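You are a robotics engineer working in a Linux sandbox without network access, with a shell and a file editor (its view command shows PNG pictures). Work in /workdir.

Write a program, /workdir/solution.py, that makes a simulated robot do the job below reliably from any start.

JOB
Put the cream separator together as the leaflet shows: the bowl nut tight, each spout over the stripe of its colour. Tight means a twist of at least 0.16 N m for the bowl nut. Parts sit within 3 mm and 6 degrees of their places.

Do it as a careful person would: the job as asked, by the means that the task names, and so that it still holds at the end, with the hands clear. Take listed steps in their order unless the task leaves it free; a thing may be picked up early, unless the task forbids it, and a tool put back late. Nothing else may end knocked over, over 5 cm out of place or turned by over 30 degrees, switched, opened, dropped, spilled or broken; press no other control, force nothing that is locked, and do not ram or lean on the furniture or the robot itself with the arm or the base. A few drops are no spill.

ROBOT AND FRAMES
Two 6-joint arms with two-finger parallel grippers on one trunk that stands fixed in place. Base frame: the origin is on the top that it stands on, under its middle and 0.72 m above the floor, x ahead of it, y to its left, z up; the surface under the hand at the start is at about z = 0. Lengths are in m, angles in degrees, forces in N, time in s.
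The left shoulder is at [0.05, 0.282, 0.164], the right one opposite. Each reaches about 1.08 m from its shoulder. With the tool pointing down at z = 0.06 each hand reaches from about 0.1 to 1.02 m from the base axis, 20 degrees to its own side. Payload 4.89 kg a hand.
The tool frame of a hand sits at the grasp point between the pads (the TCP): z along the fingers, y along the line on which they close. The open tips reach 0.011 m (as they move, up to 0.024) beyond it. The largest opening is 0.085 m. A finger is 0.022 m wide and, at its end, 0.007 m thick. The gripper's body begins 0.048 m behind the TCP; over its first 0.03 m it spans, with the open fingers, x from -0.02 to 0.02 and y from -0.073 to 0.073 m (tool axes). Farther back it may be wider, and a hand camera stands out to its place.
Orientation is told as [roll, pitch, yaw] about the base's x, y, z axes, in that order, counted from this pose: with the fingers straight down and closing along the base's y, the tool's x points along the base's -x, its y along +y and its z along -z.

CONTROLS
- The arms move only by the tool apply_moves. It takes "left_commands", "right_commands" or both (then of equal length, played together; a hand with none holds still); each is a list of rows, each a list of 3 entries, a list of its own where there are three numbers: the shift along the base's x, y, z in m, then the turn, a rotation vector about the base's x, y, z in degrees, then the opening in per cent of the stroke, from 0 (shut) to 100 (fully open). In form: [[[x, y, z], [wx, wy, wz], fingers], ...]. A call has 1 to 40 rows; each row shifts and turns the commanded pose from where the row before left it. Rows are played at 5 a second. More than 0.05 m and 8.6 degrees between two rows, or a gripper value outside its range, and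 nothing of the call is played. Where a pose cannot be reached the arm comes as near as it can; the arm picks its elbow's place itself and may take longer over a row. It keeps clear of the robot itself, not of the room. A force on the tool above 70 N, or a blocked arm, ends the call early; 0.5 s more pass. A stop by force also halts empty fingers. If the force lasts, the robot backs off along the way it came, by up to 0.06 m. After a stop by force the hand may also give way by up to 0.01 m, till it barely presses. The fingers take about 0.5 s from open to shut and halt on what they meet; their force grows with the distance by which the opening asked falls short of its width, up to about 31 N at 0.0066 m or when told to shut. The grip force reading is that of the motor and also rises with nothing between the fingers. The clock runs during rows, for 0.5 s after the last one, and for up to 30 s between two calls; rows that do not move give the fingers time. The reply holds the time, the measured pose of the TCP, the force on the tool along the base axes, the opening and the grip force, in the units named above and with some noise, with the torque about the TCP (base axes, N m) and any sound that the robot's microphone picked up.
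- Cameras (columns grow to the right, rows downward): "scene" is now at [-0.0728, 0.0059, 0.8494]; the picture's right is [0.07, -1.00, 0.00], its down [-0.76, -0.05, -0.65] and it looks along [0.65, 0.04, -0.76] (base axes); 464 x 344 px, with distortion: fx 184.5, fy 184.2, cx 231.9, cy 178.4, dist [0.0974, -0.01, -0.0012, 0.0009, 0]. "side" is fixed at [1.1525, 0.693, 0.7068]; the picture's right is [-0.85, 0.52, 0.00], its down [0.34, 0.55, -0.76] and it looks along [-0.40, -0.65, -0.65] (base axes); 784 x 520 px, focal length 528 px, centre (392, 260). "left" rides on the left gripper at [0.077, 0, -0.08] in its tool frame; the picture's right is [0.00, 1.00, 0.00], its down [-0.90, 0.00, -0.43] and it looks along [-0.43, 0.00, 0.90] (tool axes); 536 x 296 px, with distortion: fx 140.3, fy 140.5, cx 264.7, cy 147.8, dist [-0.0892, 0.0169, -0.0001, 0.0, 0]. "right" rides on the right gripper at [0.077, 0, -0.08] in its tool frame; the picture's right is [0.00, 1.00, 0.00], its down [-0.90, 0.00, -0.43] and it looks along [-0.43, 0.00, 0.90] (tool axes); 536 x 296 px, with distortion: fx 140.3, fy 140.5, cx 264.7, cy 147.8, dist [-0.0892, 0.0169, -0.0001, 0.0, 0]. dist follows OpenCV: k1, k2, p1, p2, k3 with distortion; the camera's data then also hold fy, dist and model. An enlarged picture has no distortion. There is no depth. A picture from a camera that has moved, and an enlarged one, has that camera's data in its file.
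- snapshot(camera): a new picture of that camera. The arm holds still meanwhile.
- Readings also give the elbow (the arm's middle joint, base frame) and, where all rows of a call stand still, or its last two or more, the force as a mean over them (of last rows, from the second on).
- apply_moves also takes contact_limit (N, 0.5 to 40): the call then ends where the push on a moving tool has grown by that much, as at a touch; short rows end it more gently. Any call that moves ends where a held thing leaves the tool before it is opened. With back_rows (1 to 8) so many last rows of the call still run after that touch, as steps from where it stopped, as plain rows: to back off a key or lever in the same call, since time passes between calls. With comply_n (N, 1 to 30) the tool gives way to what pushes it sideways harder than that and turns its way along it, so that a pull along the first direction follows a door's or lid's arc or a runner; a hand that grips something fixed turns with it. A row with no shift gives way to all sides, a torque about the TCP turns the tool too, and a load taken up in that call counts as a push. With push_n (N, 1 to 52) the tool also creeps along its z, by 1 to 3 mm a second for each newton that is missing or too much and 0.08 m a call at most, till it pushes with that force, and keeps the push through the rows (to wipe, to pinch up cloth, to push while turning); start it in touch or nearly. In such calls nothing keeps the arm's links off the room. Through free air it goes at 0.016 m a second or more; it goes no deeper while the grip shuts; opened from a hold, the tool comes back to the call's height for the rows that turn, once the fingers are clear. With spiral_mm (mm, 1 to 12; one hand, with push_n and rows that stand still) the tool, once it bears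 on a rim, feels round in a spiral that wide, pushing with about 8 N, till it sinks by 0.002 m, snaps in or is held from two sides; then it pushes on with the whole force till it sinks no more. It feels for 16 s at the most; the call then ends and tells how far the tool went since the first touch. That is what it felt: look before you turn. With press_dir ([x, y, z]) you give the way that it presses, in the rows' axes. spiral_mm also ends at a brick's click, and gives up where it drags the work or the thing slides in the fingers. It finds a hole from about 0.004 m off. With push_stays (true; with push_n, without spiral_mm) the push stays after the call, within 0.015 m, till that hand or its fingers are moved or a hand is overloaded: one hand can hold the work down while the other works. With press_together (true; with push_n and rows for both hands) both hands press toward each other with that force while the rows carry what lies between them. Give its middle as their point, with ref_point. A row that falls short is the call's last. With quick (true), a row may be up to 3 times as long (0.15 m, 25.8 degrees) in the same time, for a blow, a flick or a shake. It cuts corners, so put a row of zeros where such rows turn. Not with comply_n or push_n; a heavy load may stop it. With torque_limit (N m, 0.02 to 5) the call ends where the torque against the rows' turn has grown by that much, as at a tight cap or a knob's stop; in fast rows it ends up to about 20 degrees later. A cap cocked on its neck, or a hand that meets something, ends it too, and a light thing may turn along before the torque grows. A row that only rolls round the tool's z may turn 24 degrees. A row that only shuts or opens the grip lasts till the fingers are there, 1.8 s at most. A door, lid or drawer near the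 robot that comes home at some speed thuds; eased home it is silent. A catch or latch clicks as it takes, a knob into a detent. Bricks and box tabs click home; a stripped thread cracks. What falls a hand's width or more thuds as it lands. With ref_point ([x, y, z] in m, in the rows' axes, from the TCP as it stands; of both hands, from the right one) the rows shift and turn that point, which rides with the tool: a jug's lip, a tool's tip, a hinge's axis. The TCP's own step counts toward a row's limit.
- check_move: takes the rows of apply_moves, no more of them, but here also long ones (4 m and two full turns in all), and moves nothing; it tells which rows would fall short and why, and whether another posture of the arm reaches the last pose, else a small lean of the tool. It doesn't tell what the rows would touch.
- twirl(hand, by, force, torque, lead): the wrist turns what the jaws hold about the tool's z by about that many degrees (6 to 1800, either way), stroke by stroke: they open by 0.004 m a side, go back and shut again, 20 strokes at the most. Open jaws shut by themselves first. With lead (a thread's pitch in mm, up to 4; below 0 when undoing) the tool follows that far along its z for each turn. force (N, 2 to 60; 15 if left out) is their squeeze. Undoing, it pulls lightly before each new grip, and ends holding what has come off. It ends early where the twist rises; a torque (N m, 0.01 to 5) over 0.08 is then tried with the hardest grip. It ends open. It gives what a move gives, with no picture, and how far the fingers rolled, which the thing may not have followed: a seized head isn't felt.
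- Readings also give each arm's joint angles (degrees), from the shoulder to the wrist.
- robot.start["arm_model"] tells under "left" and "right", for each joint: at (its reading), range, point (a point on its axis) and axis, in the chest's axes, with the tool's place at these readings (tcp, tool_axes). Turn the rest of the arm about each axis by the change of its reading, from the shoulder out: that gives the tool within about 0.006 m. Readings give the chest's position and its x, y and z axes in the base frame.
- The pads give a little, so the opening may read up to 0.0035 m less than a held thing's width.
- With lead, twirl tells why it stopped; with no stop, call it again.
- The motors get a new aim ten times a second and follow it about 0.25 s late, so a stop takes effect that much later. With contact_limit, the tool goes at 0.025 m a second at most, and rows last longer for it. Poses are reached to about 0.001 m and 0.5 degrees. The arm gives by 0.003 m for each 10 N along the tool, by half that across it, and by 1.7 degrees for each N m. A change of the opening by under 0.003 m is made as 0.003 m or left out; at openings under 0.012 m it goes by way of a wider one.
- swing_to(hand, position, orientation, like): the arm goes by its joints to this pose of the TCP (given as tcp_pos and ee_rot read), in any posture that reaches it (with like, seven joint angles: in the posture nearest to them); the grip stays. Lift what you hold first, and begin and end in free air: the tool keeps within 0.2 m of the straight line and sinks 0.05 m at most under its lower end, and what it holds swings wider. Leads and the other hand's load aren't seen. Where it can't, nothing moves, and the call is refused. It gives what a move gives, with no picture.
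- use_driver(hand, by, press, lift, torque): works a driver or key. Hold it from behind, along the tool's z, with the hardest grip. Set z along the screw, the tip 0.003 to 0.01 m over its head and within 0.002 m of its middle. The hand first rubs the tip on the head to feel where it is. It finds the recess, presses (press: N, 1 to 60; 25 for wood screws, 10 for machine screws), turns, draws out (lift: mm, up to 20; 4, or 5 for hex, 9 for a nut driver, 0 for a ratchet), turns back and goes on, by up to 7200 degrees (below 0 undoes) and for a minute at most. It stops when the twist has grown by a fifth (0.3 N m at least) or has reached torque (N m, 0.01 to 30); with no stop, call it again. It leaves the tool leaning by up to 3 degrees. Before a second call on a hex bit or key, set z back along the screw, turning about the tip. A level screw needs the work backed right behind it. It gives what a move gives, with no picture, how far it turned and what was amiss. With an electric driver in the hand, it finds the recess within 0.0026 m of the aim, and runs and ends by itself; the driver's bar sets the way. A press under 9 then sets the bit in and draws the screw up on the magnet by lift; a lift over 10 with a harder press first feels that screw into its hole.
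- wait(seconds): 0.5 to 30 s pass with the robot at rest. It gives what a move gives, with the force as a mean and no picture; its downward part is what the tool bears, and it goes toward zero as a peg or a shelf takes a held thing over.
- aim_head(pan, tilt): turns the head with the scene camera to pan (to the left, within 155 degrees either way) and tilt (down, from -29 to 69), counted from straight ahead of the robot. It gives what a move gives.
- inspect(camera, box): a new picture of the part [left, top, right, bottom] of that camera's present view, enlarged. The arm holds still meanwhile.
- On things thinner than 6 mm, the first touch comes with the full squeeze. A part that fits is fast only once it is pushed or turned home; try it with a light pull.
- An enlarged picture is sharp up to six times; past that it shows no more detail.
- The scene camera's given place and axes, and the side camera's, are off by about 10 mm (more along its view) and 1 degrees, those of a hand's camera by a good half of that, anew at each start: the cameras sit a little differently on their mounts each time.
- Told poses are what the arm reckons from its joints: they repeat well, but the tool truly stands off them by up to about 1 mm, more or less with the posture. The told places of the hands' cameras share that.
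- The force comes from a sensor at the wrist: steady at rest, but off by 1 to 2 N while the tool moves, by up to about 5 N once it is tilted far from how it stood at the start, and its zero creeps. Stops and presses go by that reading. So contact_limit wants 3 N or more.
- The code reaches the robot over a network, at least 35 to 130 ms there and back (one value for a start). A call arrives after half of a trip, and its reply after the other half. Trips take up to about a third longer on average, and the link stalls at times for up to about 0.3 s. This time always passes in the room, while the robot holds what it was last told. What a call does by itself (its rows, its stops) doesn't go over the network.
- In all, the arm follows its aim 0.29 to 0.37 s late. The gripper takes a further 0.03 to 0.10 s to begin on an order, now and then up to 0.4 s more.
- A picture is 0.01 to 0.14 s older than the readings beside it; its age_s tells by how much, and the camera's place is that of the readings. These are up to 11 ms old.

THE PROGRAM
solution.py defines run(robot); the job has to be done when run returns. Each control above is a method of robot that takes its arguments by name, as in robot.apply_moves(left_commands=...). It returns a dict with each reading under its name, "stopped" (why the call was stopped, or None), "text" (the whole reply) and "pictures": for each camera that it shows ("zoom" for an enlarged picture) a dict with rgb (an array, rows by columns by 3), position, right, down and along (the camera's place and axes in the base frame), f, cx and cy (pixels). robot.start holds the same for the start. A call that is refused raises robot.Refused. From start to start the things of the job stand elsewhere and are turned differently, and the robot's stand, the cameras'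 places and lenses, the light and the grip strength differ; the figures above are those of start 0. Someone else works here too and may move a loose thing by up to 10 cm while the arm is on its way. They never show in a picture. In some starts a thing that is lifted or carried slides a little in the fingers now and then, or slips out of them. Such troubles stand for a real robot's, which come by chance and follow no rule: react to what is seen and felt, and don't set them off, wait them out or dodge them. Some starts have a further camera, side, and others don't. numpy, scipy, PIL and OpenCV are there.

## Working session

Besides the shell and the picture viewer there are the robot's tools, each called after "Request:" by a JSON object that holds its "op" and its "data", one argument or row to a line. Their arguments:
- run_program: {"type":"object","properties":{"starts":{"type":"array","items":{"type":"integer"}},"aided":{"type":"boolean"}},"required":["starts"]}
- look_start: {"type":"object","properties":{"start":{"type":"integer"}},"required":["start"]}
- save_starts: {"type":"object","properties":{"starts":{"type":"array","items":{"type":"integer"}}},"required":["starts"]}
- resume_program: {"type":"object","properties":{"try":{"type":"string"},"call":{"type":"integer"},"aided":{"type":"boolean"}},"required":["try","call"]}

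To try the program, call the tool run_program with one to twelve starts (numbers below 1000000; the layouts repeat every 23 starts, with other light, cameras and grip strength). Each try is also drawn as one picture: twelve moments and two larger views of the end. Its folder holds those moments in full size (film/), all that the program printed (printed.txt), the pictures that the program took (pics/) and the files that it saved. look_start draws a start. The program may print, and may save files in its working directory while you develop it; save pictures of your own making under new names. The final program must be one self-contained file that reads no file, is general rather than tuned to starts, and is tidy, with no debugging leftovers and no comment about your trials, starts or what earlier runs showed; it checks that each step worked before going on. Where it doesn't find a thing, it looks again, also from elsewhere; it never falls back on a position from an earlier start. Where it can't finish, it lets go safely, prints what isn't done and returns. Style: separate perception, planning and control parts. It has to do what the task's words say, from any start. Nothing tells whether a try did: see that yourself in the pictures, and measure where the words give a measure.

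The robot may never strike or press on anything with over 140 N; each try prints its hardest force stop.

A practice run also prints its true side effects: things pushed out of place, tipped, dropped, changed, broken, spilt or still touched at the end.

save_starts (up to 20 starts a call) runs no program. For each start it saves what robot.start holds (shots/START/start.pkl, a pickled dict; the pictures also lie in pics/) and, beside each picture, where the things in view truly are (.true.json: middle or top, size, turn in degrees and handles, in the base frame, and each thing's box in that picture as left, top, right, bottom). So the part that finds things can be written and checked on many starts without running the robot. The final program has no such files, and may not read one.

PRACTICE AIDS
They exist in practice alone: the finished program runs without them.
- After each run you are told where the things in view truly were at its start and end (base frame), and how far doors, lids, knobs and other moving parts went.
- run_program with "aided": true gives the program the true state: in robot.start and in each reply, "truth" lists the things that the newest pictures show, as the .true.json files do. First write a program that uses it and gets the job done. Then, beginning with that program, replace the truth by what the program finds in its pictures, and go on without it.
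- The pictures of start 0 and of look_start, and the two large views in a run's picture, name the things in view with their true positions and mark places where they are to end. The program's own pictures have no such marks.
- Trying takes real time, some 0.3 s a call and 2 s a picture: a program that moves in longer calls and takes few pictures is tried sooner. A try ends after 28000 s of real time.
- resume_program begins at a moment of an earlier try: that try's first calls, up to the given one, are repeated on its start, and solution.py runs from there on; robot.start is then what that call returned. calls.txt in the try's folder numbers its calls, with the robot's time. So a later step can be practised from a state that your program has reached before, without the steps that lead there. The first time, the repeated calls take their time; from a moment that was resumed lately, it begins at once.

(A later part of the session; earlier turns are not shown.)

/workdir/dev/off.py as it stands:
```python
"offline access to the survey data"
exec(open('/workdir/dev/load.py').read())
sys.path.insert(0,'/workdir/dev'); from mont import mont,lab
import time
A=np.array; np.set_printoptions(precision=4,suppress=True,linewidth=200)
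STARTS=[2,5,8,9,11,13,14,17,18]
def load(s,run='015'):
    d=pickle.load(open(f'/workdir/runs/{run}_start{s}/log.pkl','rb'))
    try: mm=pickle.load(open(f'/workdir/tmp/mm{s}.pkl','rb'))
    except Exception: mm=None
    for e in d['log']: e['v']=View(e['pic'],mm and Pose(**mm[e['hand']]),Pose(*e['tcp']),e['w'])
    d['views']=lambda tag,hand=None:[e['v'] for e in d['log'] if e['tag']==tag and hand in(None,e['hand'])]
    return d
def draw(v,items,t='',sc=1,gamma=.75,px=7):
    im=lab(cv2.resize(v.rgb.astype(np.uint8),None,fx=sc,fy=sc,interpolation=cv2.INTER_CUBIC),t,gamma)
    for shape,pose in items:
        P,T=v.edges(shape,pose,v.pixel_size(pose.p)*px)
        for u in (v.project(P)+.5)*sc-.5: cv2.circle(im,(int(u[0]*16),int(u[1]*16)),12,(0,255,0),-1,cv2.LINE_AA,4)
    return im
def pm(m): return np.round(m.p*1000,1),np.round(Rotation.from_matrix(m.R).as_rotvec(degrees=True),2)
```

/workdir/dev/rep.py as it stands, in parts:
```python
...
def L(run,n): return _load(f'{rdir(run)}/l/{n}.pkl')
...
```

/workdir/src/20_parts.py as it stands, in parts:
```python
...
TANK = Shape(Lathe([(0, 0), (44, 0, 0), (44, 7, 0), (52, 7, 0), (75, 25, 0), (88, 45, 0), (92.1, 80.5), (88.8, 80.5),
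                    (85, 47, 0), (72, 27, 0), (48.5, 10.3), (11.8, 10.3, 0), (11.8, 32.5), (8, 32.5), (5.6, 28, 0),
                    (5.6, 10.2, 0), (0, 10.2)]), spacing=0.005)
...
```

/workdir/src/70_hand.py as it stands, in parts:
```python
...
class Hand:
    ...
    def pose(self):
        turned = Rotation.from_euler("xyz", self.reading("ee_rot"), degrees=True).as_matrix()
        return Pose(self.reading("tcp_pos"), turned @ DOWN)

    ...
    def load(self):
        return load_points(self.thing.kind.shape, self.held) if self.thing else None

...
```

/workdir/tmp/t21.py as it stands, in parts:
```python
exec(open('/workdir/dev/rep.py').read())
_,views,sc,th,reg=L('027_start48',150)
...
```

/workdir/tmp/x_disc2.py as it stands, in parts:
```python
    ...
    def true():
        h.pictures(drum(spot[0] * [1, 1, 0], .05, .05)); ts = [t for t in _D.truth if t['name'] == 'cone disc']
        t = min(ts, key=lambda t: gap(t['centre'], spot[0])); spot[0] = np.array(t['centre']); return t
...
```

```bash
cd /workdir; ls runs/027_start78; cat runs/027_start78/printed.txt; awk '/==== 14 /,0' runs/027_start78/dev.txt | grep -E "====|take_seat|sight_stack|find_held" | cut -c1-170
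```

```text
c
calls.txt
dev.txt
film
film.png
l
pics
printed.txt
solution.py
v
INJECT rubber ring carry  h0.19 call 86
fitting the rubber ring: it slipped out of the fingers
INJECT cone disc carry  h0.18 call 247
fitting the cone disc: it slipped out of the fingers
The separator is together.
dev: 568 calls, 1134 s, cpu 230
 418  839.7 ==== 14 fitting the blue spout
 461  951.0   L174 find_held MILK_SPOUT s0.71 n694 d(-0.6,0.2,0.6) a0.4 tilt0.5 yaw-90.9 | true(0.5,-0.1,0.2) tilt 0 yaw -91.0
 463  955.3   L175 find_held MILK_SPOUT s0.69 n634 d(0.3,0.1,-0.6) a0.2 tilt0.4 yaw-89.8 | true(0.0,0.8,1.1) tilt 0 yaw -90.0
 464  955.3   L176 sight_stack STACK s0.64 n974 d(0.1,0.1,-0.1) a0.0 tilt0.0
 469  962.7   L177 take_seat MILK_SPOUT s0.73 n578 d(0.4,1.7,-1.1) a0.5 tilt0.5 yaw-90.0 | true(-0.5,0.5,1.3) tilt 0 yaw -90.0
 469  962.7 ==== 15 fitting the yellow spout
 471  970.1   L178 sight_stack STACK s0.58 n1393 d(0.2,1.0,-1.1) a0.0 tilt0.0
 481  989.3   L182 find_held CREAM_SPOUT s0.67 n340 d(0.4,-2.8,-0.4) a4.2 tilt4.3 yaw89.8
 483  992.0   L183 find_held CREAM_SPOUT s0.70 n358 d(0.9,-1.1,-1.0) a1.6 tilt2.7 yaw90.1
 485  994.0   L184 find_held CREAM_SPOUT s0.68 n366 d(-0.1,-0.5,-0.5) a0.8 tilt1.7 yaw90.2
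 490 1000.4   L185 take_seat CREAM_SPOUT s0.66 n345 d(0.1,0.5,-1.5) a1.0 tilt1.0 yaw87.4
 490 1000.4 ==== 16 fitting the float chamber
 492 1006.1   L186 sight_stack STACK s0.56 n1514 d(0.2,1.0,-1.2) a0.0 tilt0.0
 502 1023.3   L189 find_held CHAMBER s0.70 n486 d(-0.2,0.4,0.3) a0.5 tilt0.6
 504 1025.7   L190 find_held CHAMBER s0.70 n486 d(0.4,0.3,-0.1) a0.1 tilt0.5
 509 1031.5   L191 take_seat CHAMBER s0.68 n601 d(-0.6,0.6,-1.2) a0.2 tilt0.2
 509 1031.5 ==== 17 fitting the float
 520 1052.9   L195 find_held FLOAT s0.56 n284 d(-0.4,-0.7,0.2) a0.0 tilt0.1
 522 1055.6   L196 find_held FLOAT s0.61 n286 d(-0.4,0.2,0.1) a0.1 tilt0.1
 523 1055.6   L197 sight_stack STACK s0.60 n1867 d(-0.8,0.7,-1.5) a0.0 tilt0.0
 528 1062.8   L198 take_seat FLOAT s0.73 n299 d(0.5,0.7,-1.0) a0.1 tilt0.1
 528 1062.8 ==== 18 fitting the milk tank
 531 1068.0   L199 sight_stack STACK s0.59 n1722 d(0.2,0.1,-1.0) a0.0 tilt0.0
 541 1087.9   L202 find_held TANK s0.70 n360 d(-0.1,-0.2,-0.6) a0.2 tilt0.2 | true(-0.0,0.2,0.7) tilt 0
 543 1090.0   L203 find_held TANK s0.72 n365 d(0.3,-0.5,-0.3) a0.0 tilt0.7 | true(-0.3,1.1,0.4) tilt 1
 548 1096.2   L204 take_seat TANK s0.74 n405 d(-0.5,-0.2,-1.0) a0.3 tilt0.3 | true(-0.3,0.9,0.9) tilt 0
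 548 1096.2 ==== 19 fitting the stopper
 550 1099.7   L205 sight_stack STACK s0.72 n527 d(-0.5,-0.3,-0.5) a0.0 tilt0.0
 560 1122.3   L209 find_held STOPPER s0.75 n173 d(-0.5,-0.8,0.2) a1.1 tilt1.2 | true(-0.2,1.0,0.0) tilt 1
 562 1124.5   L210 find_held STOPPER s0.74 n172 d(0.2,-0.1,-0.0) a0.2 tilt1.4 | true(-0.2,0.9,0.2) tilt 1
 567 1130.9   L211 take_seat STOPPER s0.65 n174 d(0.2,-0.3,-0.7) a0.2 tilt0.2 | true(0.5,1.0,1.1) tilt 0
```

```bash
cd /workdir; cat src/30_vision.py src/35_fit.py
```

```text
# --------------------------------------------------------------------------- perception: pictures

def sample(image, uv):
    """The image's values at the pixels uv (any leading shape)."""
    flat = uv.reshape(-1, 2).astype(np.float32)
    count, columns = len(flat), 4096
    if count > columns:
        flat = np.pad(flat, ((0, -count % columns), (0, 0))).reshape(-1, columns, 2)
    else:
        flat = np.pad(flat, ((0, 1), (0, 0)))[None]
    values = cv2.remap(image, flat, None, cv2.INTER_LINEAR, borderMode=cv2.BORDER_CONSTANT)
    return values.reshape(-1, *image.shape[2:])[:count].reshape(uv.shape[:-1] + image.shape[2:])


class View:
    """An undistorted picture with its camera, and the hand that carries the camera."""

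    def __init__(self, picture, mount=None, tool=None, width=0.085):
        self.rgb = np.asarray(picture["rgb"])[..., :3].astype(np.float32)
        axes = np.column_stack([picture["right"], picture["down"], picture["along"]])
        self.told = Pose(picture["position"], Rotation.from_matrix(axes).as_matrix())
        self.f, self.centre = picture["f"], np.array([picture["cx"], picture["cy"]]) - 0.5
        self.size = np.array(self.rgb.shape[1::-1])
        self.tool, self.width = tool, width
        self._slopes, self._fields = None, {}
        self.mount(mount or Pose())

    def mount(self, mount):
        """Takes the camera to sit that far off its told place."""
        self.camera, self._mask = self.told * mount, None

    def project(self, points):
        q = self.camera.into(points)
        return q[..., :2] / np.maximum(q[..., 2:], 1e-3) * self.f + self.centre

    def pixel_size(self, point):
        return max(self.camera.into(point)[2], 0.02) / self.f

    def frames(self, points, margin):
        """Whether the points lie in the picture, by a margin in pixels."""
        uv = self.project(points)
        return ((uv >= margin) & (uv < self.size - margin)).all(-1) & (self.camera.into(points)[..., 2] > 0.02)

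    def shows(self, points):
        """Whether the points lie in the picture and are not behind the fingers."""
        shown = self.frames(points, 3)
        if self.tool is not None and shown.any():
            column, row = self.project(points[shown]).astype(int).T
            eye, inside = self.tool.into(self.camera.p), self.tool.into(points[shown])
            doubtful = np.flatnonzero(self.finger_mask[row, column])
            hidden = np.zeros(len(inside), bool)
            for block in finger_blocks(self.width, 0.0015) if len(doubtful) else ():
                hidden[doubtful] |= block.hides(inside[doubtful], eye)
            shown[shown] = ~hidden
        return shown

    @property
    def finger_mask(self):
        if self._mask is None:
            self._mask = np.zeros(self.rgb.shape[:2], np.uint8)
            for block in finger_blocks(self.width, 0.0015):
                outline = np.clip(self.project(self.tool.out(block.surface(1.0)[0])), -1e4, 1e4)
                cv2.fillConvexPoly(self._mask, cv2.convexHull(outline.astype(np.int32)), 1)
        return self._mask

    @property
    def slopes(self):
        """Slopes of brightness and of two colour differences, along columns and along rows."""
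        if self._slopes is None:
            log = np.log(self.rgb + 12) - 0.5 * np.log(270 - self.rgb)
            grey = cv2.GaussianBlur(log.mean(2), (0, 0), 0.8)
            hues = cv2.GaussianBlur(np.diff(log, axis=2), (0, 0), 1.1) * 1.5
            planes = np.dstack([grey, hues])
            self._slopes = [cv2.Scharr(planes, cv2.CV_32F, *way, scale=1 / 32) for way in ((1, 0), (0, 1))]
            strength = np.sqrt(sum((s ** 2).sum(2) for s in self._slopes))
            self.noise = max(0.004, float(np.percentile(strength[::3, ::3], 35)))
        return self._slopes

    def field(self, blur):
        """How clearly an edge runs through each pixel, as cosine and sine of twice its normal's angle."""
        blur = max(0.5, round(blur * 2) / 2)
        if blur not in self._fields:
            gx, gy = self.slopes
            xx, yy, xy = (gx * gx).sum(2), (gy * gy).sum(2), (gx * gy).sum(2)
            raw = np.dstack([xx - yy, 2 * xy]) / (xx + yy + (4 * self.noise) ** 2)[..., None]
            self._fields[blur] = cv2.GaussianBlur(raw, (0, 0), blur)
        return self._fields[blur]

    def normals(self, points, tangents):
        along = unit(self.project(points + tangents * 1e-4) - self.project(points) + 1e-12)
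        return along[:, ::-1] * [1, -1]

    def visible(self, points, normals, solids):
        """Whether the points can be seen past the solids, given as (shape, pose)."""
        seen = self.shows(points)
        lifted, rays = points + normals * 0.00008, unit(points - self.camera.p)
        for shape, pose in solids:
            aside = np.linalg.norm(np.cross(rays, pose.out(shape.middle) - self.camera.p), axis=1)
            for solid, place in shape.pieces:
                doubtful = seen & (aside < shape.radius)
                if doubtful.any():
                    frame = pose * place
                    seen[doubtful] = ~solid.hides(frame.into(lifted[doubtful]), frame.into(self.camera.p))
        return seen

    def edges(self, shape, pose, spacing, others=()):
        """The points and tangents of the edges of a shape that this picture should show."""
        found = []
        for solid, place in shape.pieces:
            frame = pose * place
            points, tangents, normals = solid.edges(frame.into(self.camera.p), spacing)
            found.append((frame.out(points), tangents @ frame.R.T, normals @ frame.R.T))
        points, tangents, normals = (np.vstack(column) for column in zip(*found))
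        seen = self.visible(points, normals, [(shape, pose), *others])
        return points[seen], tangents[seen]

    def colours(self, shape, pose, others=()):
        """The colours of the picture where it should show the shape's surface."""
        points, normals = pose.out(shape.skin), shape.normals @ pose.R.T
        facing = (unit(self.camera.p - points) * normals).sum(1) > 0.3
        points, normals = points[facing], normals[facing]
        return sample(self.rgb, self.project(points[self.visible(points, normals, [(shape, pose), *others])]))

    def agreement(self, points, tangents, blur, shifts=np.zeros((1, 3))):
        """For each shift and each edge point, how clearly the picture has that edge there (-1 to 1)."""
        n = self.normals(points, tangents)
        doubled = np.column_stack([n[:, 0] ** 2 - n[:, 1] ** 2, 2 * n[:, 0] * n[:, 1]]).astype(np.float32)
        q = self.camera.into(points).astype(np.float32)[None] + (shifts @ self.camera.R).astype(np.float32)[:, None]
        uv = q[..., :2] * (self.f / np.maximum(q[..., 2:], 1e-3)) + self.centre.astype(np.float32)
        return np.einsum("knc,nc->kn", sample(self.field(blur), uv), doubled)

    def offsets(self, points, tangents, span):
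        """For each edge point the distance in pixels to the picture's edge within span, how sure that
        is, and the change of that distance with the point's place."""
        uv, n = self.project(points), self.normals(points, tangents)
        steps = np.arange(-span, span + 0.01, 0.5)
        line = uv[:, None] + steps[:, None] * n[:, None]
        strip = line[:, :, None] + np.array([-1.5, 0, 1.5])[:, None] * (n[:, ::-1] * [1, -1])[:, None, None]
        gx, gy = (sample(s, strip).mean(2) for s in self.slopes)
        nx, ny = n[:, 0, None, None], n[:, 1, None, None]
        across = np.linalg.norm(gx * nx + gy * ny, axis=2)
        aslant = np.linalg.norm(gx * ny - gy * nx, axis=2)[:, 1:-1]
        left, middle, right = across[:, :-2], across[:, 1:-1], across[:, 2:]
        sure = middle ** 2 / (middle ** 2 + (3 * self.noise) ** 2)
        sure *= (middle >= left) & (middle > right) & (aslant < 0.6 * middle)
        best = np.argmax(sure * middle ** 0.25 * np.exp(-(steps[1:-1] / span) ** 2), axis=1)
        left, middle, right, sure = (a[np.arange(len(best)), best] for a in (left, middle, right, sure))
        offset = steps[1:-1][best] + 0.25 * (left - right) / np.minimum(left - 2 * middle + right, -1e-9)
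        q = self.camera.into(points)
        slope = np.column_stack([n, -(n * q[:, :2]).sum(1) / q[:, 2]]) * self.f / q[:, 2:]
        return np.where(sure > 0, offset, 0), sure, slope @ self.camera.R.T
# --------------------------------------------------------------------------- perception: fitting shapes to pictures


@dataclass
class Fit:
    """Where a shape lies, and the share of its edges that the pictures confirm."""
    pose: Pose
    support: float
    count: int


def spread(shift, tilt=0.0, yaw=0.0):
    """How far a pose may be off: along three axes in mm, then about them in degrees."""
    return np.concatenate([np.broadcast_to(shift, 3) * MM, np.radians([*np.broadcast_to(tilt, 2), yaw])]) + 1e-7


def edge_terms(view, shape, pose, frame, span, others=()):
    """The normal equations of the small shift and turn, in a frame, that bring the shape's edges onto
    those of the picture; then how many edge points were found, and how many were looked for."""
    spacing = max(3 * view.pixel_size(frame.p), 0.0012)
    points, tangents = view.edges(shape, pose, spacing, others)
    if len(points) < 6:
        return np.zeros((6, 6)), np.zeros(6), 0.0, 0
    offsets, sure, slopes = view.offsets(points, tangents, span + 0.5)
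    weights = sure * np.clip(1 - (offsets / span) ** 2, 0, 1) ** 2
    rows = np.hstack([slopes @ frame.R, np.cross(points - frame.p, slopes) @ frame.R])
    return (rows.T * weights) @ rows, rows.T @ (weights * offsets), weights.sum(), len(points)


def fit(views, shape, pose, leeway, others=(), frame=None, reach=0.002):
    """Moves a shape onto the pictures' edges that lie within some reach of its own. Its leeway counts
    in the frame, if one is given."""
    frame, moved = frame or Pose(pose.out(shape.middle)), np.zeros(6)
    for within in np.geomspace(reach, 0.0005, 3 + int(reach / 0.001)).tolist() + [0.0005]:
        spans = [np.clip(round(2 * within / view.pixel_size(frame.p)) / 2, 2, 20) for view in views]
        terms = [edge_terms(view, shape, pose, frame, span, others) for view, span in zip(views, spans)]
        matrix, pull, found, count = (sum(column) for column in zip(*terms))
        trust = 16 / np.mean(spans) ** 2 * min(1.0, 60 / max(found, 1.0))
        step = np.linalg.solve(trust * matrix + np.diag(leeway ** -2), trust * pull - moved / leeway ** 2)
        moved += step
        pose = frame * Pose(step[:3], spin(step[3:])) * frame.inverse() * pose
    return Fit(pose, found / (count + 4), count)


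def scan(views, shape, pose, shifts, step, others=()):
    """How well the pictures agree with the shape at each shift of its pose."""
    total, count = np.zeros(len(shifts)), 12
    for view in views:
        size = view.pixel_size(pose.out(shape.middle))
        points, tangents = view.edges(shape, pose, max(4 * size, min(shape.radius / 5, 0.012)), others)
        if len(points):
            total += view.agreement(points, tangents, 0.45 * step / size, shifts).sum(1)
            count += len(points)
    return total / count


def lattice(spans, step):
    """Shifts on a grid, within so much to either side along the three axes."""
    return np.array(list(product(*(np.arange(-int(span / step), int(span / step) + 1) * step for span in spans))))


def locate(views, shape, poses, spans, leeway, others=(), frame=None, step=0.001):
    """Fits a shape that lies near one of some poses, within a span along each of the base's axes."""
    if not views:
        return Fit(poses[0], 0.0, 0)
    step = max(step, max(spans) / 10, 1.5 * min(view.pixel_size(poses[0].out(shape.middle)) for view in views))
    shifts = lattice(spans, step)
    scores = [scan(views, shape, pose, shifts, step, others) for pose in poses]
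    fits = []
    for k in np.argsort([-score.max() for score in scores])[:3]:
        shift = shifts[scores[k].argmax()]
        fits.append(fit(views, shape, poses[k].shifted(shift), leeway, others, frame and frame.shifted(shift), 1.3 * step))
    return max(fits, key=lambda found: found.support)


def sweep(views, shape, rests, region, wanted, is_free, ground=None):
    """The likeliest free poses of a shape that lies in a region (a block) in one of the poses of rest.
    These count from the ground, if a function for its height is given."""
    step = float(np.clip(shape.radius / 14, 0.002, 0.004))
    shifts, cell = lattice((10 * step, 10 * step, 0), step * 0.999), 21 * step
    peaks = []
    for x, y in product(*(np.arange(region.low[k] + cell / 2, region.high[k] + cell / 2, cell) for k in (0, 1))):
        near = [view for view in views if view.frames((x, y, rests[0].p[2]), -15)]
        if ground:
            shifts[:, 2] = ground(shifts + (x, y, 0))
        for rest in rests if near else ():
            pose = rest.shifted((x, y, 0))
            scores = scan(near, shape, pose, shifts, step)
            peaks.append((scores.max(), pose.shifted(shifts[scores.argmax()])))
    best = []
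    for _, pose in sorted(peaks, key=lambda peak: -peak[0]):
        if len(best) < wanted and all(gap(pose.p, p.p) > 0.012 or angle(pose.axis, p.axis) > 30 for p in best):
            best += [pose] * is_free(pose)
    return best


def calibrate(views, shape, pose, mount):
    """The camera's true seat on its hand and the shape's pose, from views of it from several sides."""
    leeway = np.concatenate([spread((30, 30, 0.05)), spread(8, 0.8, 0.8)])
    own, moved = [], np.zeros(12)
    for view in views:
        view.mount(mount)
        own.append(locate([view], shape, [pose], (0.03, 0.03, 0.012), spread(20)).pose)
    for span in (2, 4, 3, 2, 2, 1.5):
        matrix, pull = np.diag(leeway ** -2), -moved / leeway ** 2
        for view, seen in zip(views, own):
            terms = edge_terms(view, shape, seen, Pose(seen.p), span)
            R, lever = view.camera.R, np.cross(np.eye(3), seen.p - view.camera.p)
            rows = np.hstack([np.eye(6), -np.block([[R, -lever @ R], [np.zeros((3, 3)), R]])])
            trust = 4 * min(1.0, 60 / max(terms[2], 1.0))
            matrix += trust * rows.T @ terms[0] @ rows
            pull += trust * rows.T @ (terms[1] + terms[0][:, :3] @ (seen.p - pose.p))
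        step = np.linalg.solve(matrix, pull)
        moved += step
        pose, mount = pose.shifted(step[:3]), mount * Pose(step[6:9], spin(step[9:]))
        own = [pose] * len(views)
        for view in views:
            view.mount(mount)
    return mount, pose
```

```bash
cd /workdir; cat > tmp/g1.py <<'E'
exec(open('/workdir/dev/rep.py').read())
import re
for d in sorted(glob.glob('/workdir/runs/02[3457]_*')):
    T=open(d+'/dev.txt').read(); run=d.split('/')[-1]
    if 'take_seat TANK' not in T: continue
    def tru(name,who='take_seat'):
        m=[x for x in re.finditer(rf'L(\d+) {who} {name} s(\S+) n\d+ d\((\S+)\).*?(?: \| true\((\S+)\).*)?\n',T)]
        if not m: return None,None
        m=m[-1]; r=L(run,int(m[1])); f=r[-1]
        return f.pose.p*1000, (None if not m[4] else (f.pose.p*1000+np.array(eval(m[4]))))
    try:
        f,ft=tru('FOOT'); b=ft[:2]
    except Exception as e: print(run,'x',e); continue
    cal=re.findall(r'calibrate (\w+) .*base \((\S+)\)',T)
    s=f'{run} '+' '.join(f"{h[0]}{np.round(np.array(eval(p))[:2]-b,1)}" for h,p in cal)
    for n in ('HOOD','MILK_SPOUT','CREAM_SPOUT','CHAMBER','FLOAT','TANK'):
        f,ft=tru(n); s+=f" {n[:4]} {np.round(f[:2]-b,1)}"+(f"T{np.round(ft[:2]-b,1)}" if ft is not None and n!='HOOD' else '')
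    hs=[re.findall(rf'fitting {n} (\w)\w+ \[.*?\]>\[ *(\S+) +(\S+)',T)[-1] for n in ('blue spout','yellow spout','float chamber','milk tank')]
    print(re.sub(r' +',' ',s).replace('[ ','['),' '.join(h[0]+h[1]+'/'+h[2] for h in hs))
E
python3 tmp/g1.py
```

```text
023_start38 l[-0.6 0.8] r[-0.3 1.4] HOOD [-0.7 1.6] MILK [-0.9 2.1]T[-0.8 0.7] CREA [-1. 0.6] CHAM [-0.8 1.3] FLOA [0.1 1.8] TANK [0.5 1.6]T[0.1 1. ] r30./-20. l-74./20. l-45./30. r15./10.
023_start39 l[0.3 0.4] r[0.2 1.1] HOOD [-1. 1.] MILK [-1. 1.8]T[-1.2 0.7] CREA [-0.6 1.4] CHAM [0.5 0.4] FLOA [0.3 1. ] TANK [0.6 1.4]T[-0. 1.] r-30./-10. r-90./-20. l-45./30. r15./10.
023_start42 l[0.5 0.9] r[0.7 0.1] HOOD [-0.1 0.4] MILK [0.3 0.3]T[-0.4 -0.4] CREA [1.4 -1.3] CHAM [1.5 -1. ] FLOA [1.7 -1. ] TANK [2.1 -1.4]T[0.8 -1.1] r30./-20. r15./30. r60./20. r15./10.
023_start51 l[0.4 -0.2] r[-0. -0.4] HOOD [-0.8 -0.4] MILK [-0.6 0.2]T[-1. 0.4] CREA [-1.2 -1.4] CHAM [-0.6 -1.3] FLOA [-0.5 -1.1] TANK [-0. -1.8]T[-1. -1.2] r-15./-10. l75./-20. l60./-20. l-15./10.
023_start56 l[0.3 1.1] r[0.1 1.2] HOOD [-0.6 1.1] MILK [0.4 2.5]T[0.1 0.9] CREA [-0.1 2. ] CHAM [0.1 2. ] FLOA [0.4 1.9] TANK [0.4 2.1]T[-0.2 1.9] l75./-20. l60./-20. r-15./-20. l-15./10.
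023_start60 l[-0.5 0. ] r[-1.3 -0.4] HOOD [-1.8 0.7] MILK [-1.7 0.6]T[-0.8 -0.4] CREA [-0.7 0.4] CHAM [-1.4 0.4] FLOA [-0.5 0.6] TANK [-1.5 0.5]T[-1.2 -0.2] l31./-10. l-15./20. l60./-20. l-15./10.
023_start63 l[-0.4 0.2] r[0.6 -1.2] HOOD [0.1 -1.1] MILK [0.2 -1.8]T[-2.1 -0.2] CREA [-1.2 -0.1] CHAM [-1.1 -0.1] FLOA [-1.1 -0.2] TANK [0.5 -1.5]T[-0.1 0.2] r-30./-20. l-14./20. l75./-20. r30./10.
023_start64 l[-0.4 -0.5] r[-0.6 -0.9] HOOD [-0.2 -0.7] MILK [0.1 -0.5]T[-1.3 -0.4] CREA [-0.1 -0.8] CHAM [0.2 -0.9] FLOA [0.3 0.1] TANK [0.7 -0.9]T[1.1 -0.9] r-30./-10. l-60./20. r60./20. r15./-0.
024_start39 l[0.3 0.5] r[0.1 1.1] HOOD [-0.5 0.3] MILK [-0.4 1.5]T[-1.3 0.6] CREA [0.4 1. ] CHAM [0.3 1.3] FLOA [0.5 2.5] TANK [0.6 2.2]T[-0. 1.] r-30./-10. l-75./20. l-45./30. r15./10.
024_start47 l[0.2 1. ] r[0. 1.1] HOOD [-1.6 1.1] MILK [-0.5 1.7]T[-0.2 1. ] CREA [-1.3 1.6] CHAM [-1.4 0.9] FLOA [-1.4 0.8] TANK [-1.3 0.6]T[-1.1 -0.8] r-30./-10. r-75./-20. l-45./30. r45./10.
024_start49 l[-0. 0.6] r[0.4 0.8] HOOD [0.2 1. ] MILK [0.8 0.7]T[0.5 -0.3] CREA [0.1 0.6] CHAM [-0.8 1.1] FLOA [-0.5 0.7] TANK [-0.3 0.6]T[-1.2 0.2] r-15./-10. l60./-20. l60./-20. l30./10.
024_start50 l[0.2 -0.2] r[-1.3 -0.6] HOOD [-1.5 -0.3] MILK [-1.5 1.3]T[-1. 0.3] CREA [0.5 0.1] CHAM [0.3 -0.6] FLOA [0.6 -0.4] TANK [0.3 0.1]T[-0.2 -0.1] r31./-20. l60./-20. l60./-20. l-30./10.
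024_start53 l[0.5 1. ] r[-0.8 0.1] HOOD [-1. 0.8] MILK [-1. 0.8]T[-0.8 0.6] CREA [-0.8 0.7] CHAM [-0.5 0.8] FLOA [0.2 -0. ] TANK [-0.1 0.5]T[-1. 0.] r-14./-10. l-105./-20. l60./-20. l30./10.
024_start54 l[0.2 -0.3] r[-0.2 0.7] HOOD [-1. 0.3] MILK [-0.4 0.7]T[-0.8 -1.1] CREA [-1.1 -0.2] CHAM [0.6 -2.1] FLOA [0.9 -1. ] TANK [1.8 -1. ]T[1. -1.] r-15./-10. l60./-20. l60./-20. l-15./10.
024_start55 l[0.7 -0.9] r[0.2 -0.2] HOOD [0.5 -0.1] MILK [1.3 -0.1]T[1.4 -0.4] CREA [1.2 0.3] CHAM [1.2 0.7] FLOA [0.8 0.7] TANK [1.7 0.8]T[1. 0.] r-45./-10. r-60./20. r60./20. r15./-0.
024_start56 l[0.4 1.2] r[0.2 1.3] HOOD [-1.6 2.2] MILK [-0.9 1.4]T[-0.9 0.9] CREA [-1.6 1.6] CHAM [-0.4 1.5] FLOA [0.3 1.2] TANK [0.1 1.3]T[-0.1 -0.1] r60./-10. l90./-20. l60./-20. l-15./10.
024_start57 l[0.6 1.3] r[-0.1 0.5] HOOD [-1.3 -0. ] MILK [-0.5 -0.2]T[0.2 0.2] CREA [0. 0.5] CHAM [0.6 0.7] FLOA [0.8 0.5] TANK [1.1 1.1]T[0. 1.] r76./-10. l60./-20. l60./-20. l-30./10.
024_start59 l[-0.4 -1.1] r[-1.4 -0.5] HOOD [-2.1 -0.7] MILK [-0.2 -1.6]T[1.7 -1.5] CREA [-0.6 -1.7] CHAM [-1.1 -2.6] FLOA [-0. -1.9] TANK [1.2 -0.7]T[1.9 0.9] l-60./-10. l-61./-10. l60./-20. l45./18.
024_start61 l[-1. 0.3] r[-1.1 0.2] HOOD [-1. 0.5] MILK [-0.7 0.7]T[-1.6 0.7] CREA [-0.7 -0.4] CHAM [-1.4 0.4] FLOA [-0.8 0.5] TANK [-1.5 1.2]T[-1.2 1.1] r-30./-10. l-75./20. l-45./30. r15./10.
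027_start73 l[-0.2 1. ] r[-0.3 0.5] HOOD [-0.6 0.3] MILK [-1.3 1.4]T[-0.5 1.5] CREA [-1.1 2.6] CHAM [-1.8 3. ] FLOA [-1.9 2. ] TANK [-1. 2.7]T[-0.9 1.9] r30./-20. l60./-20. l60./-20. l-15./10.
027_start78 l[0.3 -0. ] r[-0.3 -0.9] HOOD [-0.1 -1.4] MILK [0.2 0.2]T[-0.3 0.7] CREA [0.1 0. ] CHAM [-0.4 1.1] FLOA [-0.1 2. ] TANK [-0.9 1.1]T[-1.2 2. ] r-30./-10. r60./-20. r60./20. r30./10.
027_start79 l[0.7 -0.7] r[0.8 -2.5] HOOD [-0.6 -2.8] MILK [-0.1 -3.3]T[-1.2 -1.5] CREA [0.7 -1.5] CHAM [0.6 -1. ] FLOA [0.3 0. ] TANK [0.4 0.3]T[-0.1 -0. ] r60./-10. l60./-20. l60./-20. l-15./10.
027_start80 l[-0.1 -0.1] r[-0.4 0.6] HOOD [-1.4 0.7] MILK [-0.8 0.6]T[-0.7 -1. ] CREA [-0.4 1.5] CHAM [-0.7 2.4] FLOA [-0.1 2.1] TANK [-0.2 2.8]T[-0.2 3. ] r75./-10. l45./-20. l60./-20. l-15./10.
027_start83 l[-0.4 0.8] r[-0.8 0.9] HOOD [-0.9 1.1] MILK [-0.1 1.9]T[0.3 1.7] CREA [-0.3 1.2] CHAM [-0.4 1.9] FLOA [-0.7 1.7] TANK [-0.4 1.7]T[-0. 2.] l45./-20. l-15./20. l60./-20. l-15./10.
```

```bash
cd /workdir; ls runs/026_start58 runs/026_start58/pics | head -40; cat runs/026_start58/printed.txt; ls shots 2>/dev/null; ls shots/12 shots/12/pics 2>/dev/null; ls start*
```

```text
runs/026_start58:
pics

runs/026_start58/pics:
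000_left.json
000_left.png
000_right.json
000_right.png
000_scene.json
000_scene.png
000_side.json
000_side.png
0
1
10
11
12
13
14
15
16
17
18
19
2
3
4
5
7
8
9
shots/12:
pics
start.pkl

shots/12/pics:
000_left.json
000_left.png
000_left.true.json
000_right.json
000_right.png
000_right.true.json
000_scene.json
000_scene.png
000_scene.true.json
000_side.json
000_side.png
000_side.true.json
picscat: runs/026_start58/printed.txt: No such file or directory
```

```bash
cd /workdir; ls runs/023_start35 runs/023_start35/v | head -60 | tr '\n' ' '; python3 - <<'E'
import json,cv2,numpy as np
for s in (12,11):
    t=json.load(open(f'/workdir/shots/{s}/pics/000_side.true.json'))
    for x in (t if isinstance(t,list) else t.get('things',t)):
        if any(k in x['name'] for k in ('leaf','foot','hood','ring','stand','board')): print(s,x)
ims=[cv2.imread(f'/workdir/shots/{s}/pics/000_side.png') for s in (12,11)]
sc=[cv2.resize(cv2.imread(f'/workdir/shots/{s}/pics/000_scene.png'),(784,581)) for s in (12,11)]
cv2.imwrite('/workdir/tmp/a.png',np.vstack([np.hstack(ims),np.hstack(sc)]))
E
```

```text
runs/023_start35: c calls.txt dev.txt film film.png l pics printed.txt solution.py v  runs/023_start35/v: 10.pkl 11.pkl 12.pkl 13.pkl 14.pkl 15.pkl 16.pkl 17.pkl 18.pkl 19.pkl 20.pkl 21.pkl 22.pkl 23.pkl 24.pkl 25.pkl 26.pkl 27.pkl 28.pkl 29.pkl 3.pkl 30.pkl 31.pkl 32.pkl 33.pkl 34.pkl 35.pkl 36.pkl 37.pkl 38.pkl 39.pkl 4.pkl 40.pkl 41.pkl 42.pkl 43.pkl 44.pkl 45.pkl 46.pkl 47.pkl 48.pkl 49.pkl 5.pkl 50.pkl 51.pkl 52.pkl 53.pkl 12 {'name': 'bowl foot', 'centre': [0.614, -0.234, 0.058], 'size': [0.072, 0.072, 0.096], 'yaw': -3.0, 'tilt': 0, 'foot_top_z': [0.01, 0.106], 'box': [388, 193, 421, 233]}
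12 {'name': 'rubber ring', 'centre': [0.606, -0.486, 0.025], 'size': [0.071, 0.071, 0.005], 'yaw': 90.0, 'tilt': 0, 'foot_top_z': [0.022, 0.027], 'box': [334, 156, 364, 175]}
12 {'name': 'bowl hood', 'centre': [0.612, -0.37, 0.042], 'size': [0.071, 0.071, 0.064], 'yaw': 90.0, 'tilt': 0, 'foot_top_z': [0.01, 0.074], 'box': [356, 168, 388, 206]}
11 {'name': 'bowl foot', 'centre': [0.651, -0.261, 0.058], 'size': [0.072, 0.072, 0.096], 'yaw': 90.0, 'tilt': 0, 'foot_top_z': [0.01, 0.106], 'box': [355, 175, 384, 212]}
11 {'name': 'rubber ring', 'centre': [0.656, -0.486, 0.025], 'size': [0.071, 0.071, 0.005], 'yaw': 90.0, 'tilt': 0, 'foot_top_z': [0.022, 0.027], 'box': [312, 141, 338, 160]}
11 {'name': 'bowl hood', 'centre': [0.668, -0.369, 0.042], 'size': [0.071, 0.071, 0.064], 'yaw': -170.0, 'tilt': 0, 'foot_top_z': [0.01, 0.074], 'box': [327, 158, 356, 191]}
```

View /workdir/tmp/a.png

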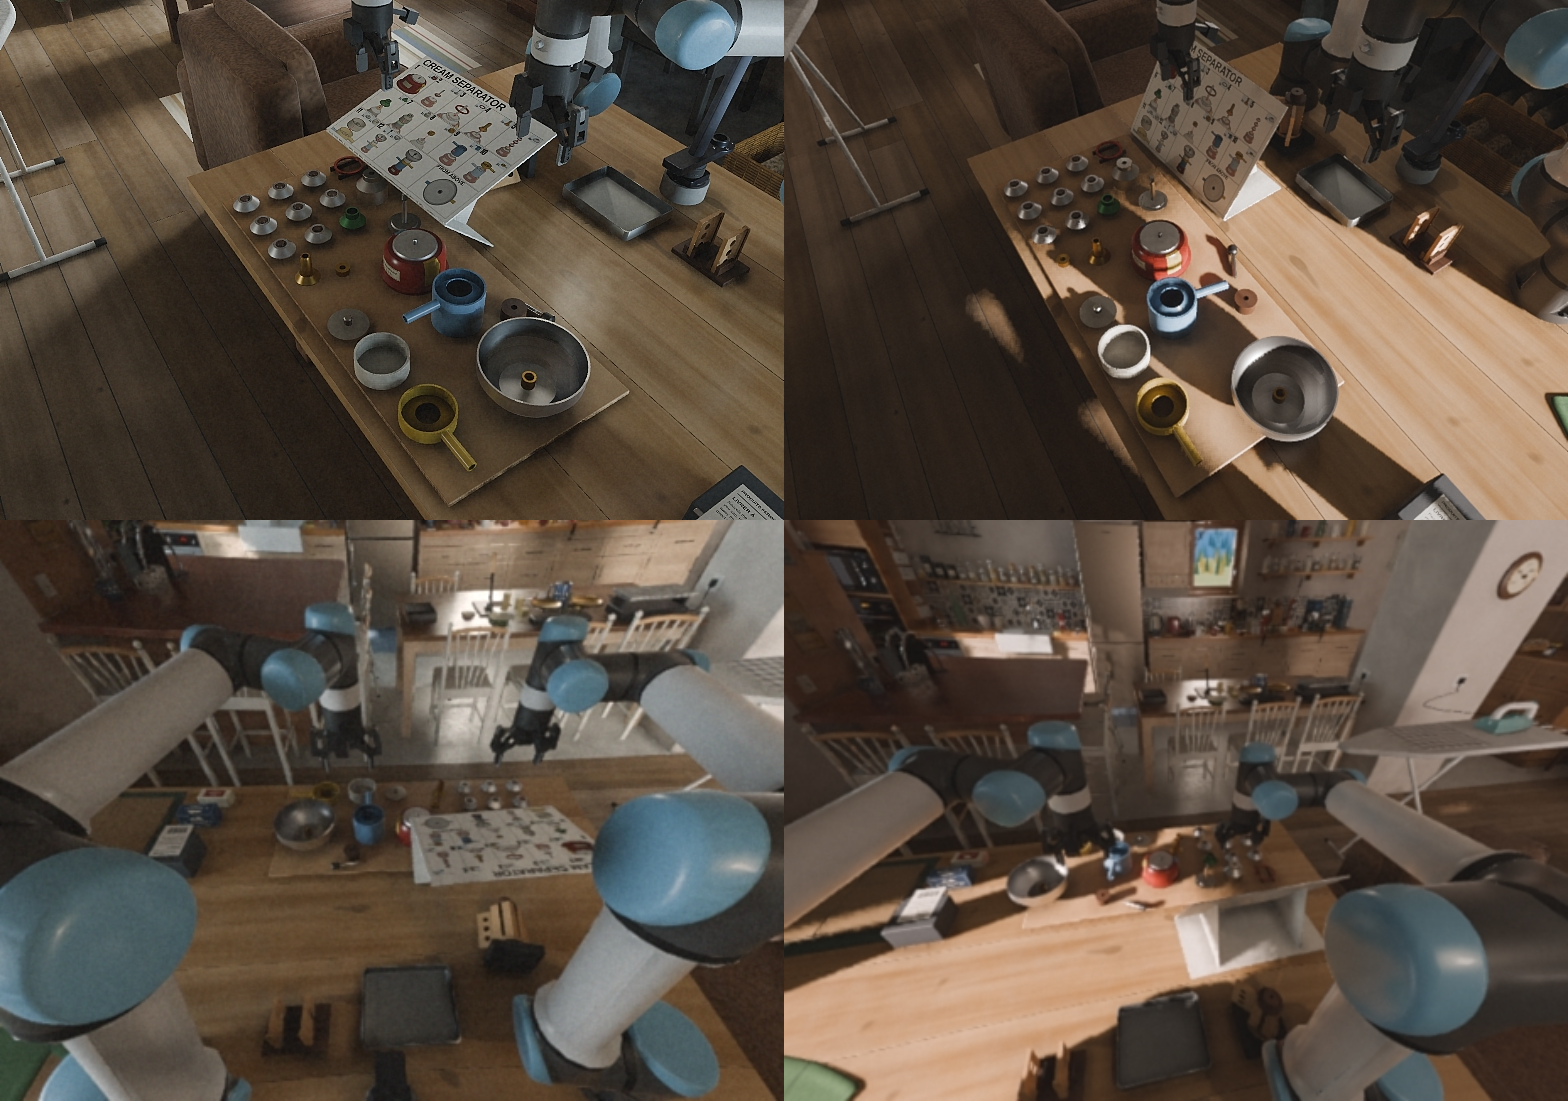

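```bash
cd /workdir; cp -r src tmp/src_bak6; grep -h "strays L" runs/027_*/dev.txt | grep -E " (5|3|4|6|7|8|2[0-9]|[0-9]+)v " | awk '{print}' | sed -E 's/ +/ /g' | cut -c1-150 | awk '{ if ($0 ~ /stopper/) s++; print }' | grep -vE " 3v | 1[0-9]v " | head -90
```

```text
 94 226.5 strays L23 rubber ring 5v s0.78 n1152 (674.2,-487.9,21.6) tilt 7 | true(-0.4,-0.9,0.0) tilt 7 [1.8s]
 148 339.0 strays L54 distributor 5v s0.66 n956 (905.4,-222.7,10.0) tilt 0 | true(-0.4,-1.3,0.0) tilt 0 ; s0.22 n807 (906.5,-226.7,37.0) tilt 111 ; s0
 209 461.5 strays L92 cone disc 5v s0.74 n570 (795.7,-167.2,26.2) tilt 179 | true(0.4,-0.9,0.1) tilt 180 [1.5s]
 327 731.4 strays L150 cone disc 5v s0.84 n637 (795.7,-167.3,26.7) tilt 179 | true(0.2,-0.8,-0.5) tilt 180 [1.9s]
 437 1133.4 strays L163 cone disc 5v s0.14 n955 (863.8,-136.3,20.3) tilt 21 | true(-65.1,-32.6,-10.0) tilt 180 [1.1s]
 441 1144.2 strays L164 cone disc 5v s0.82 n651 (795.7,-167.4,26.6) tilt 179 | true(0.3,-0.6,-0.4) tilt 180 [1.3s]
 117 265.2 strays L36 distributor 5v s0.75 n900 (813.0,-54.1,10.0) tilt 0 | true(1.0,0.1,0.0) tilt 0 ; s0.18 n720 (810.7,-54.1,34.2) tilt 108 ; s0.15 
 160 352.0 strays L59 cone disc 5v s0.83 n883 (741.9,-146.4,10.0) tilt 0 | true(1.1,0.4,-0.3) tilt 0 [1.2s]
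 444 1076.3 strays L166 cone disc 5v s0.23 n179 (636.7,-143.6,18.3) tilt 22 | true(105.0,-0.5,-7.9) tilt 0 [1.0s]
 448 1086.2 strays L167 cone disc 5v [1.7s]
 452 1095.9 strays L168 cone disc 5v [1.7s]
 496 1216.4 strays L175 cone disc 5v [1.5s]
 500 1225.7 strays L176 cone disc 5v s0.30 n213 (637.1,-144.6,20.1) tilt 38 | true(107.1,2.5,-8.6) tilt 0 [0.8s]
 72 221.6 strays L10 bowl foot 5v s0.71 n1560 (638.5,-198.1,10.0) tilt 0 | true(0.5,0.1,0.0) tilt 0 ; s0.17 n882 (638.9,-219.6,50.3) tilt 113 ; s0.14 
 257 570.8 strays L110 cone disc 5v s0.81 n748 (834.6,-483.8,20.8) tilt 0 | true(0.4,-0.2,0.9) tilt 0 [2.1s]
 308 685.8 strays L130 bowl nut 5v s0.24 n480 (562.4,-433.8,22.5) tilt 90 [3.2s]
 313 699.0 strays L131 bowl nut 5v s0.18 n413 (530.0,-157.8,9.6) tilt 87 [1.6s]
 317 709.3 strays L132 bowl nut 5v s0.14 n411 (575.0,-170.4,13.5) tilt 94 [3.4s]
 394 911.4 strays L151 bowl nut 5v s0.12 n408 (658.3,223.9,24.3) tilt 81 ; s0.15 n181 (675.9,243.6,15.8) tilt 35 [2.8s]
 398 922.7 strays L152 bowl nut 5v s0.27 n462 (529.1,61.5,13.7) tilt 89 ; s0.21 n468 (520.9,86.6,16.4) tilt 92 ; s0.26 n466 (550.5,82.5,12.8) tilt 90 
 402 934.4 strays L153 bowl nut 5v s0.30 n463 (548.7,78.7,11.1) tilt 89 ; s0.26 n472 (559.9,99.1,16.2) tilt 97 ; s0.21 n418 (586.0,76.7,22.6) tilt 89 
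 153 331.5 strays L59 cone disc 5v s0.71 n654 (795.4,-147.9,26.1) tilt 179 | true(-0.4,-0.2,0.2) tilt 180 [1.4s]
 281 606.4 strays L123 cone disc 5v s0.81 n658 (630.6,-238.7,25.7) tilt 179 | true(0.3,-0.4,0.5) tilt 180 [1.7s]
 305 700.1 strays L130 cone disc 5v s0.75 n877 (616.8,53.4,10.0) tilt 0 | true(0.2,-0.4,-0.3) tilt 0 [1.9s]
 327 756.1 strays L139 cone disc 5v s0.74 n882 (615.8,53.7,10.0) tilt 0 | true(0.2,-0.7,-0.3) tilt 0 [2.1s]
 349 815.1 strays L147 cone disc 5v s0.83 n912 (616.8,56.2,10.0) tilt 0 | true(-0.9,-0.2,-0.2) tilt 0 [2.1s]
 96 254.6 strays L25 rubber ring 5v s0.77 n1136 (675.0,-441.9,19.4) tilt 18 | true(-0.5,0.5,1.3) tilt 18 [1.8s]
 226 491.2 strays L103 cone disc 5v s0.87 n622 (801.1,-175.3,25.7) tilt 179 | true(-0.1,1.2,0.5) tilt 180 [1.7s]
 290 646.3 strays L130 cone disc 5v s0.89 n632 (801.1,-175.1,25.4) tilt 179 | true(-0.2,1.0,0.8) tilt 180 [1.9s]
 138 297.3 strays L50 cone disc 5v s0.76 n881 (826.2,-142.5,10.0) tilt 0 | true(0.8,-0.5,-0.3) tilt 0 [1.4s]
 97 239.0 strays L22 rubber ring 5v s0.82 n1161 (753.1,-338.6,10.0) tilt 0 | true(-0.1,0.6,0.6) tilt 0 [2.3s]
 258 541.7 strays L117 cone disc 5v s0.63 n1019 (787.9,-380.7,29.6) tilt 45 | true(-0.2,0.6,0.6) tilt 45 [1.7s]
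 91 229.7 strays L23 bowl hood 5v s0.59 n1351 (657.7,-317.4,10.0) tilt 0 | true(-0.7,1.4,0.1) tilt 0 [9.7s]
 153 355.8 strays L59 cone disc 5v s0.60 n950 (869.9,-303.5,21.5) tilt 27 | true(-0.7,2.1,1.1) tilt 27 [1.2s]
 485 985.4 strays L188 float 5v s0.69 n892 (908.7,-53.3,10.0) tilt 0 [1.6s]
 268 527.2 strays L119 cone disc 5v s0.76 n767 (921.5,-483.6,21.2) tilt 0 | true(-0.6,-1.4,0.6) tilt 0 [1.8s]
 355 686.5 strays L148 stopper 5v s0.69 n391 (585.7,50.0,16.6) tilt 95 | true(-0.2,-1.5,-0.2) tilt 94 ; s0.15 n392 (549.1,3.8,7.4) tilt 77 [14.1s]
 374 747.5 strays L153 bowl nut 5v s0.76 n516 (656.6,-252.2,10.0) tilt 0 [2.6s]
 513 1052.4 strays L178 yellow spout 5v s0.80 n1356 (808.1,68.8,10.0) tilt 0 [19.1s]
 234 468.6 strays L105 cone disc 5v s0.70 n964 (758.5,-498.9,25.2) tilt 34 | true(1.0,-0.2,0.9) tilt 34 [1.8s]
 460 897.4 strays L171 float chamber 5v s0.84 n1579 (897.7,67.1,10.0) tilt 0 [2.5s]
 78 210.4 strays L12 bowl foot 5v s0.29 n1603 (672.8,-323.4,10.0) tilt 0 | true(32.2,-56.6,0.0) tilt 0 [4.9s]
 82 223.7 strays L13 bowl foot 5v s0.20 n1533 (562.1,-231.7,6.6) tilt 18 | true(130.3,-141.0,5.7) tilt 0 ; s0.14 n961 (570.8,-207.2,40.9) tilt 110 [1.
 86 234.1 strays L14 bowl foot 5v s0.29 n498 (717.1,-469.5,16.4) tilt 29 | true(-13.5,66.3,-0.4) tilt 0 ; s0.14 n680 (699.0,-431.1,46.8) tilt 109 [5.2
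 113 310.9 strays L29 bowl hood 5v s0.67 n1393 (687.3,-339.3,21.5) tilt 19 | true(-1.1,1.0,0.4) tilt 19 ; s0.18 n1433 (696.1,-295.4,25.2) tilt 30 [6.4
 123 348.8 strays L32 bowl foot 5v s0.67 n1276 (705.3,-380.7,10.0) tilt 0 | true(-0.3,0.7,0.0) tilt 0 ; s0.22 n1446 (704.0,-376.8,23.0) tilt 33 ; s0.2
 273 624.0 strays L118 cone disc 5v s0.85 n737 (971.0,-496.3,20.6) tilt 0 | true(-1.0,1.3,1.2) tilt 0 [1.9s]
 358 787.9 strays L154 bowl hood 5v s0.60 n1102 (670.7,-284.2,58.1) tilt 120 | true(-0.1,0.0,-0.0) tilt 121 ; s0.19 n1146 (646.2,-262.9,57.4) tilt 119
 389 893.6 strays L162 bowl hood 5v s0.60 n1146 (671.0,-284.5,58.2) tilt 120 | true(-0.3,0.4,-0.2) tilt 121 ; s0.16 n1099 (647.0,-263.3,56.4) tilt 118
```

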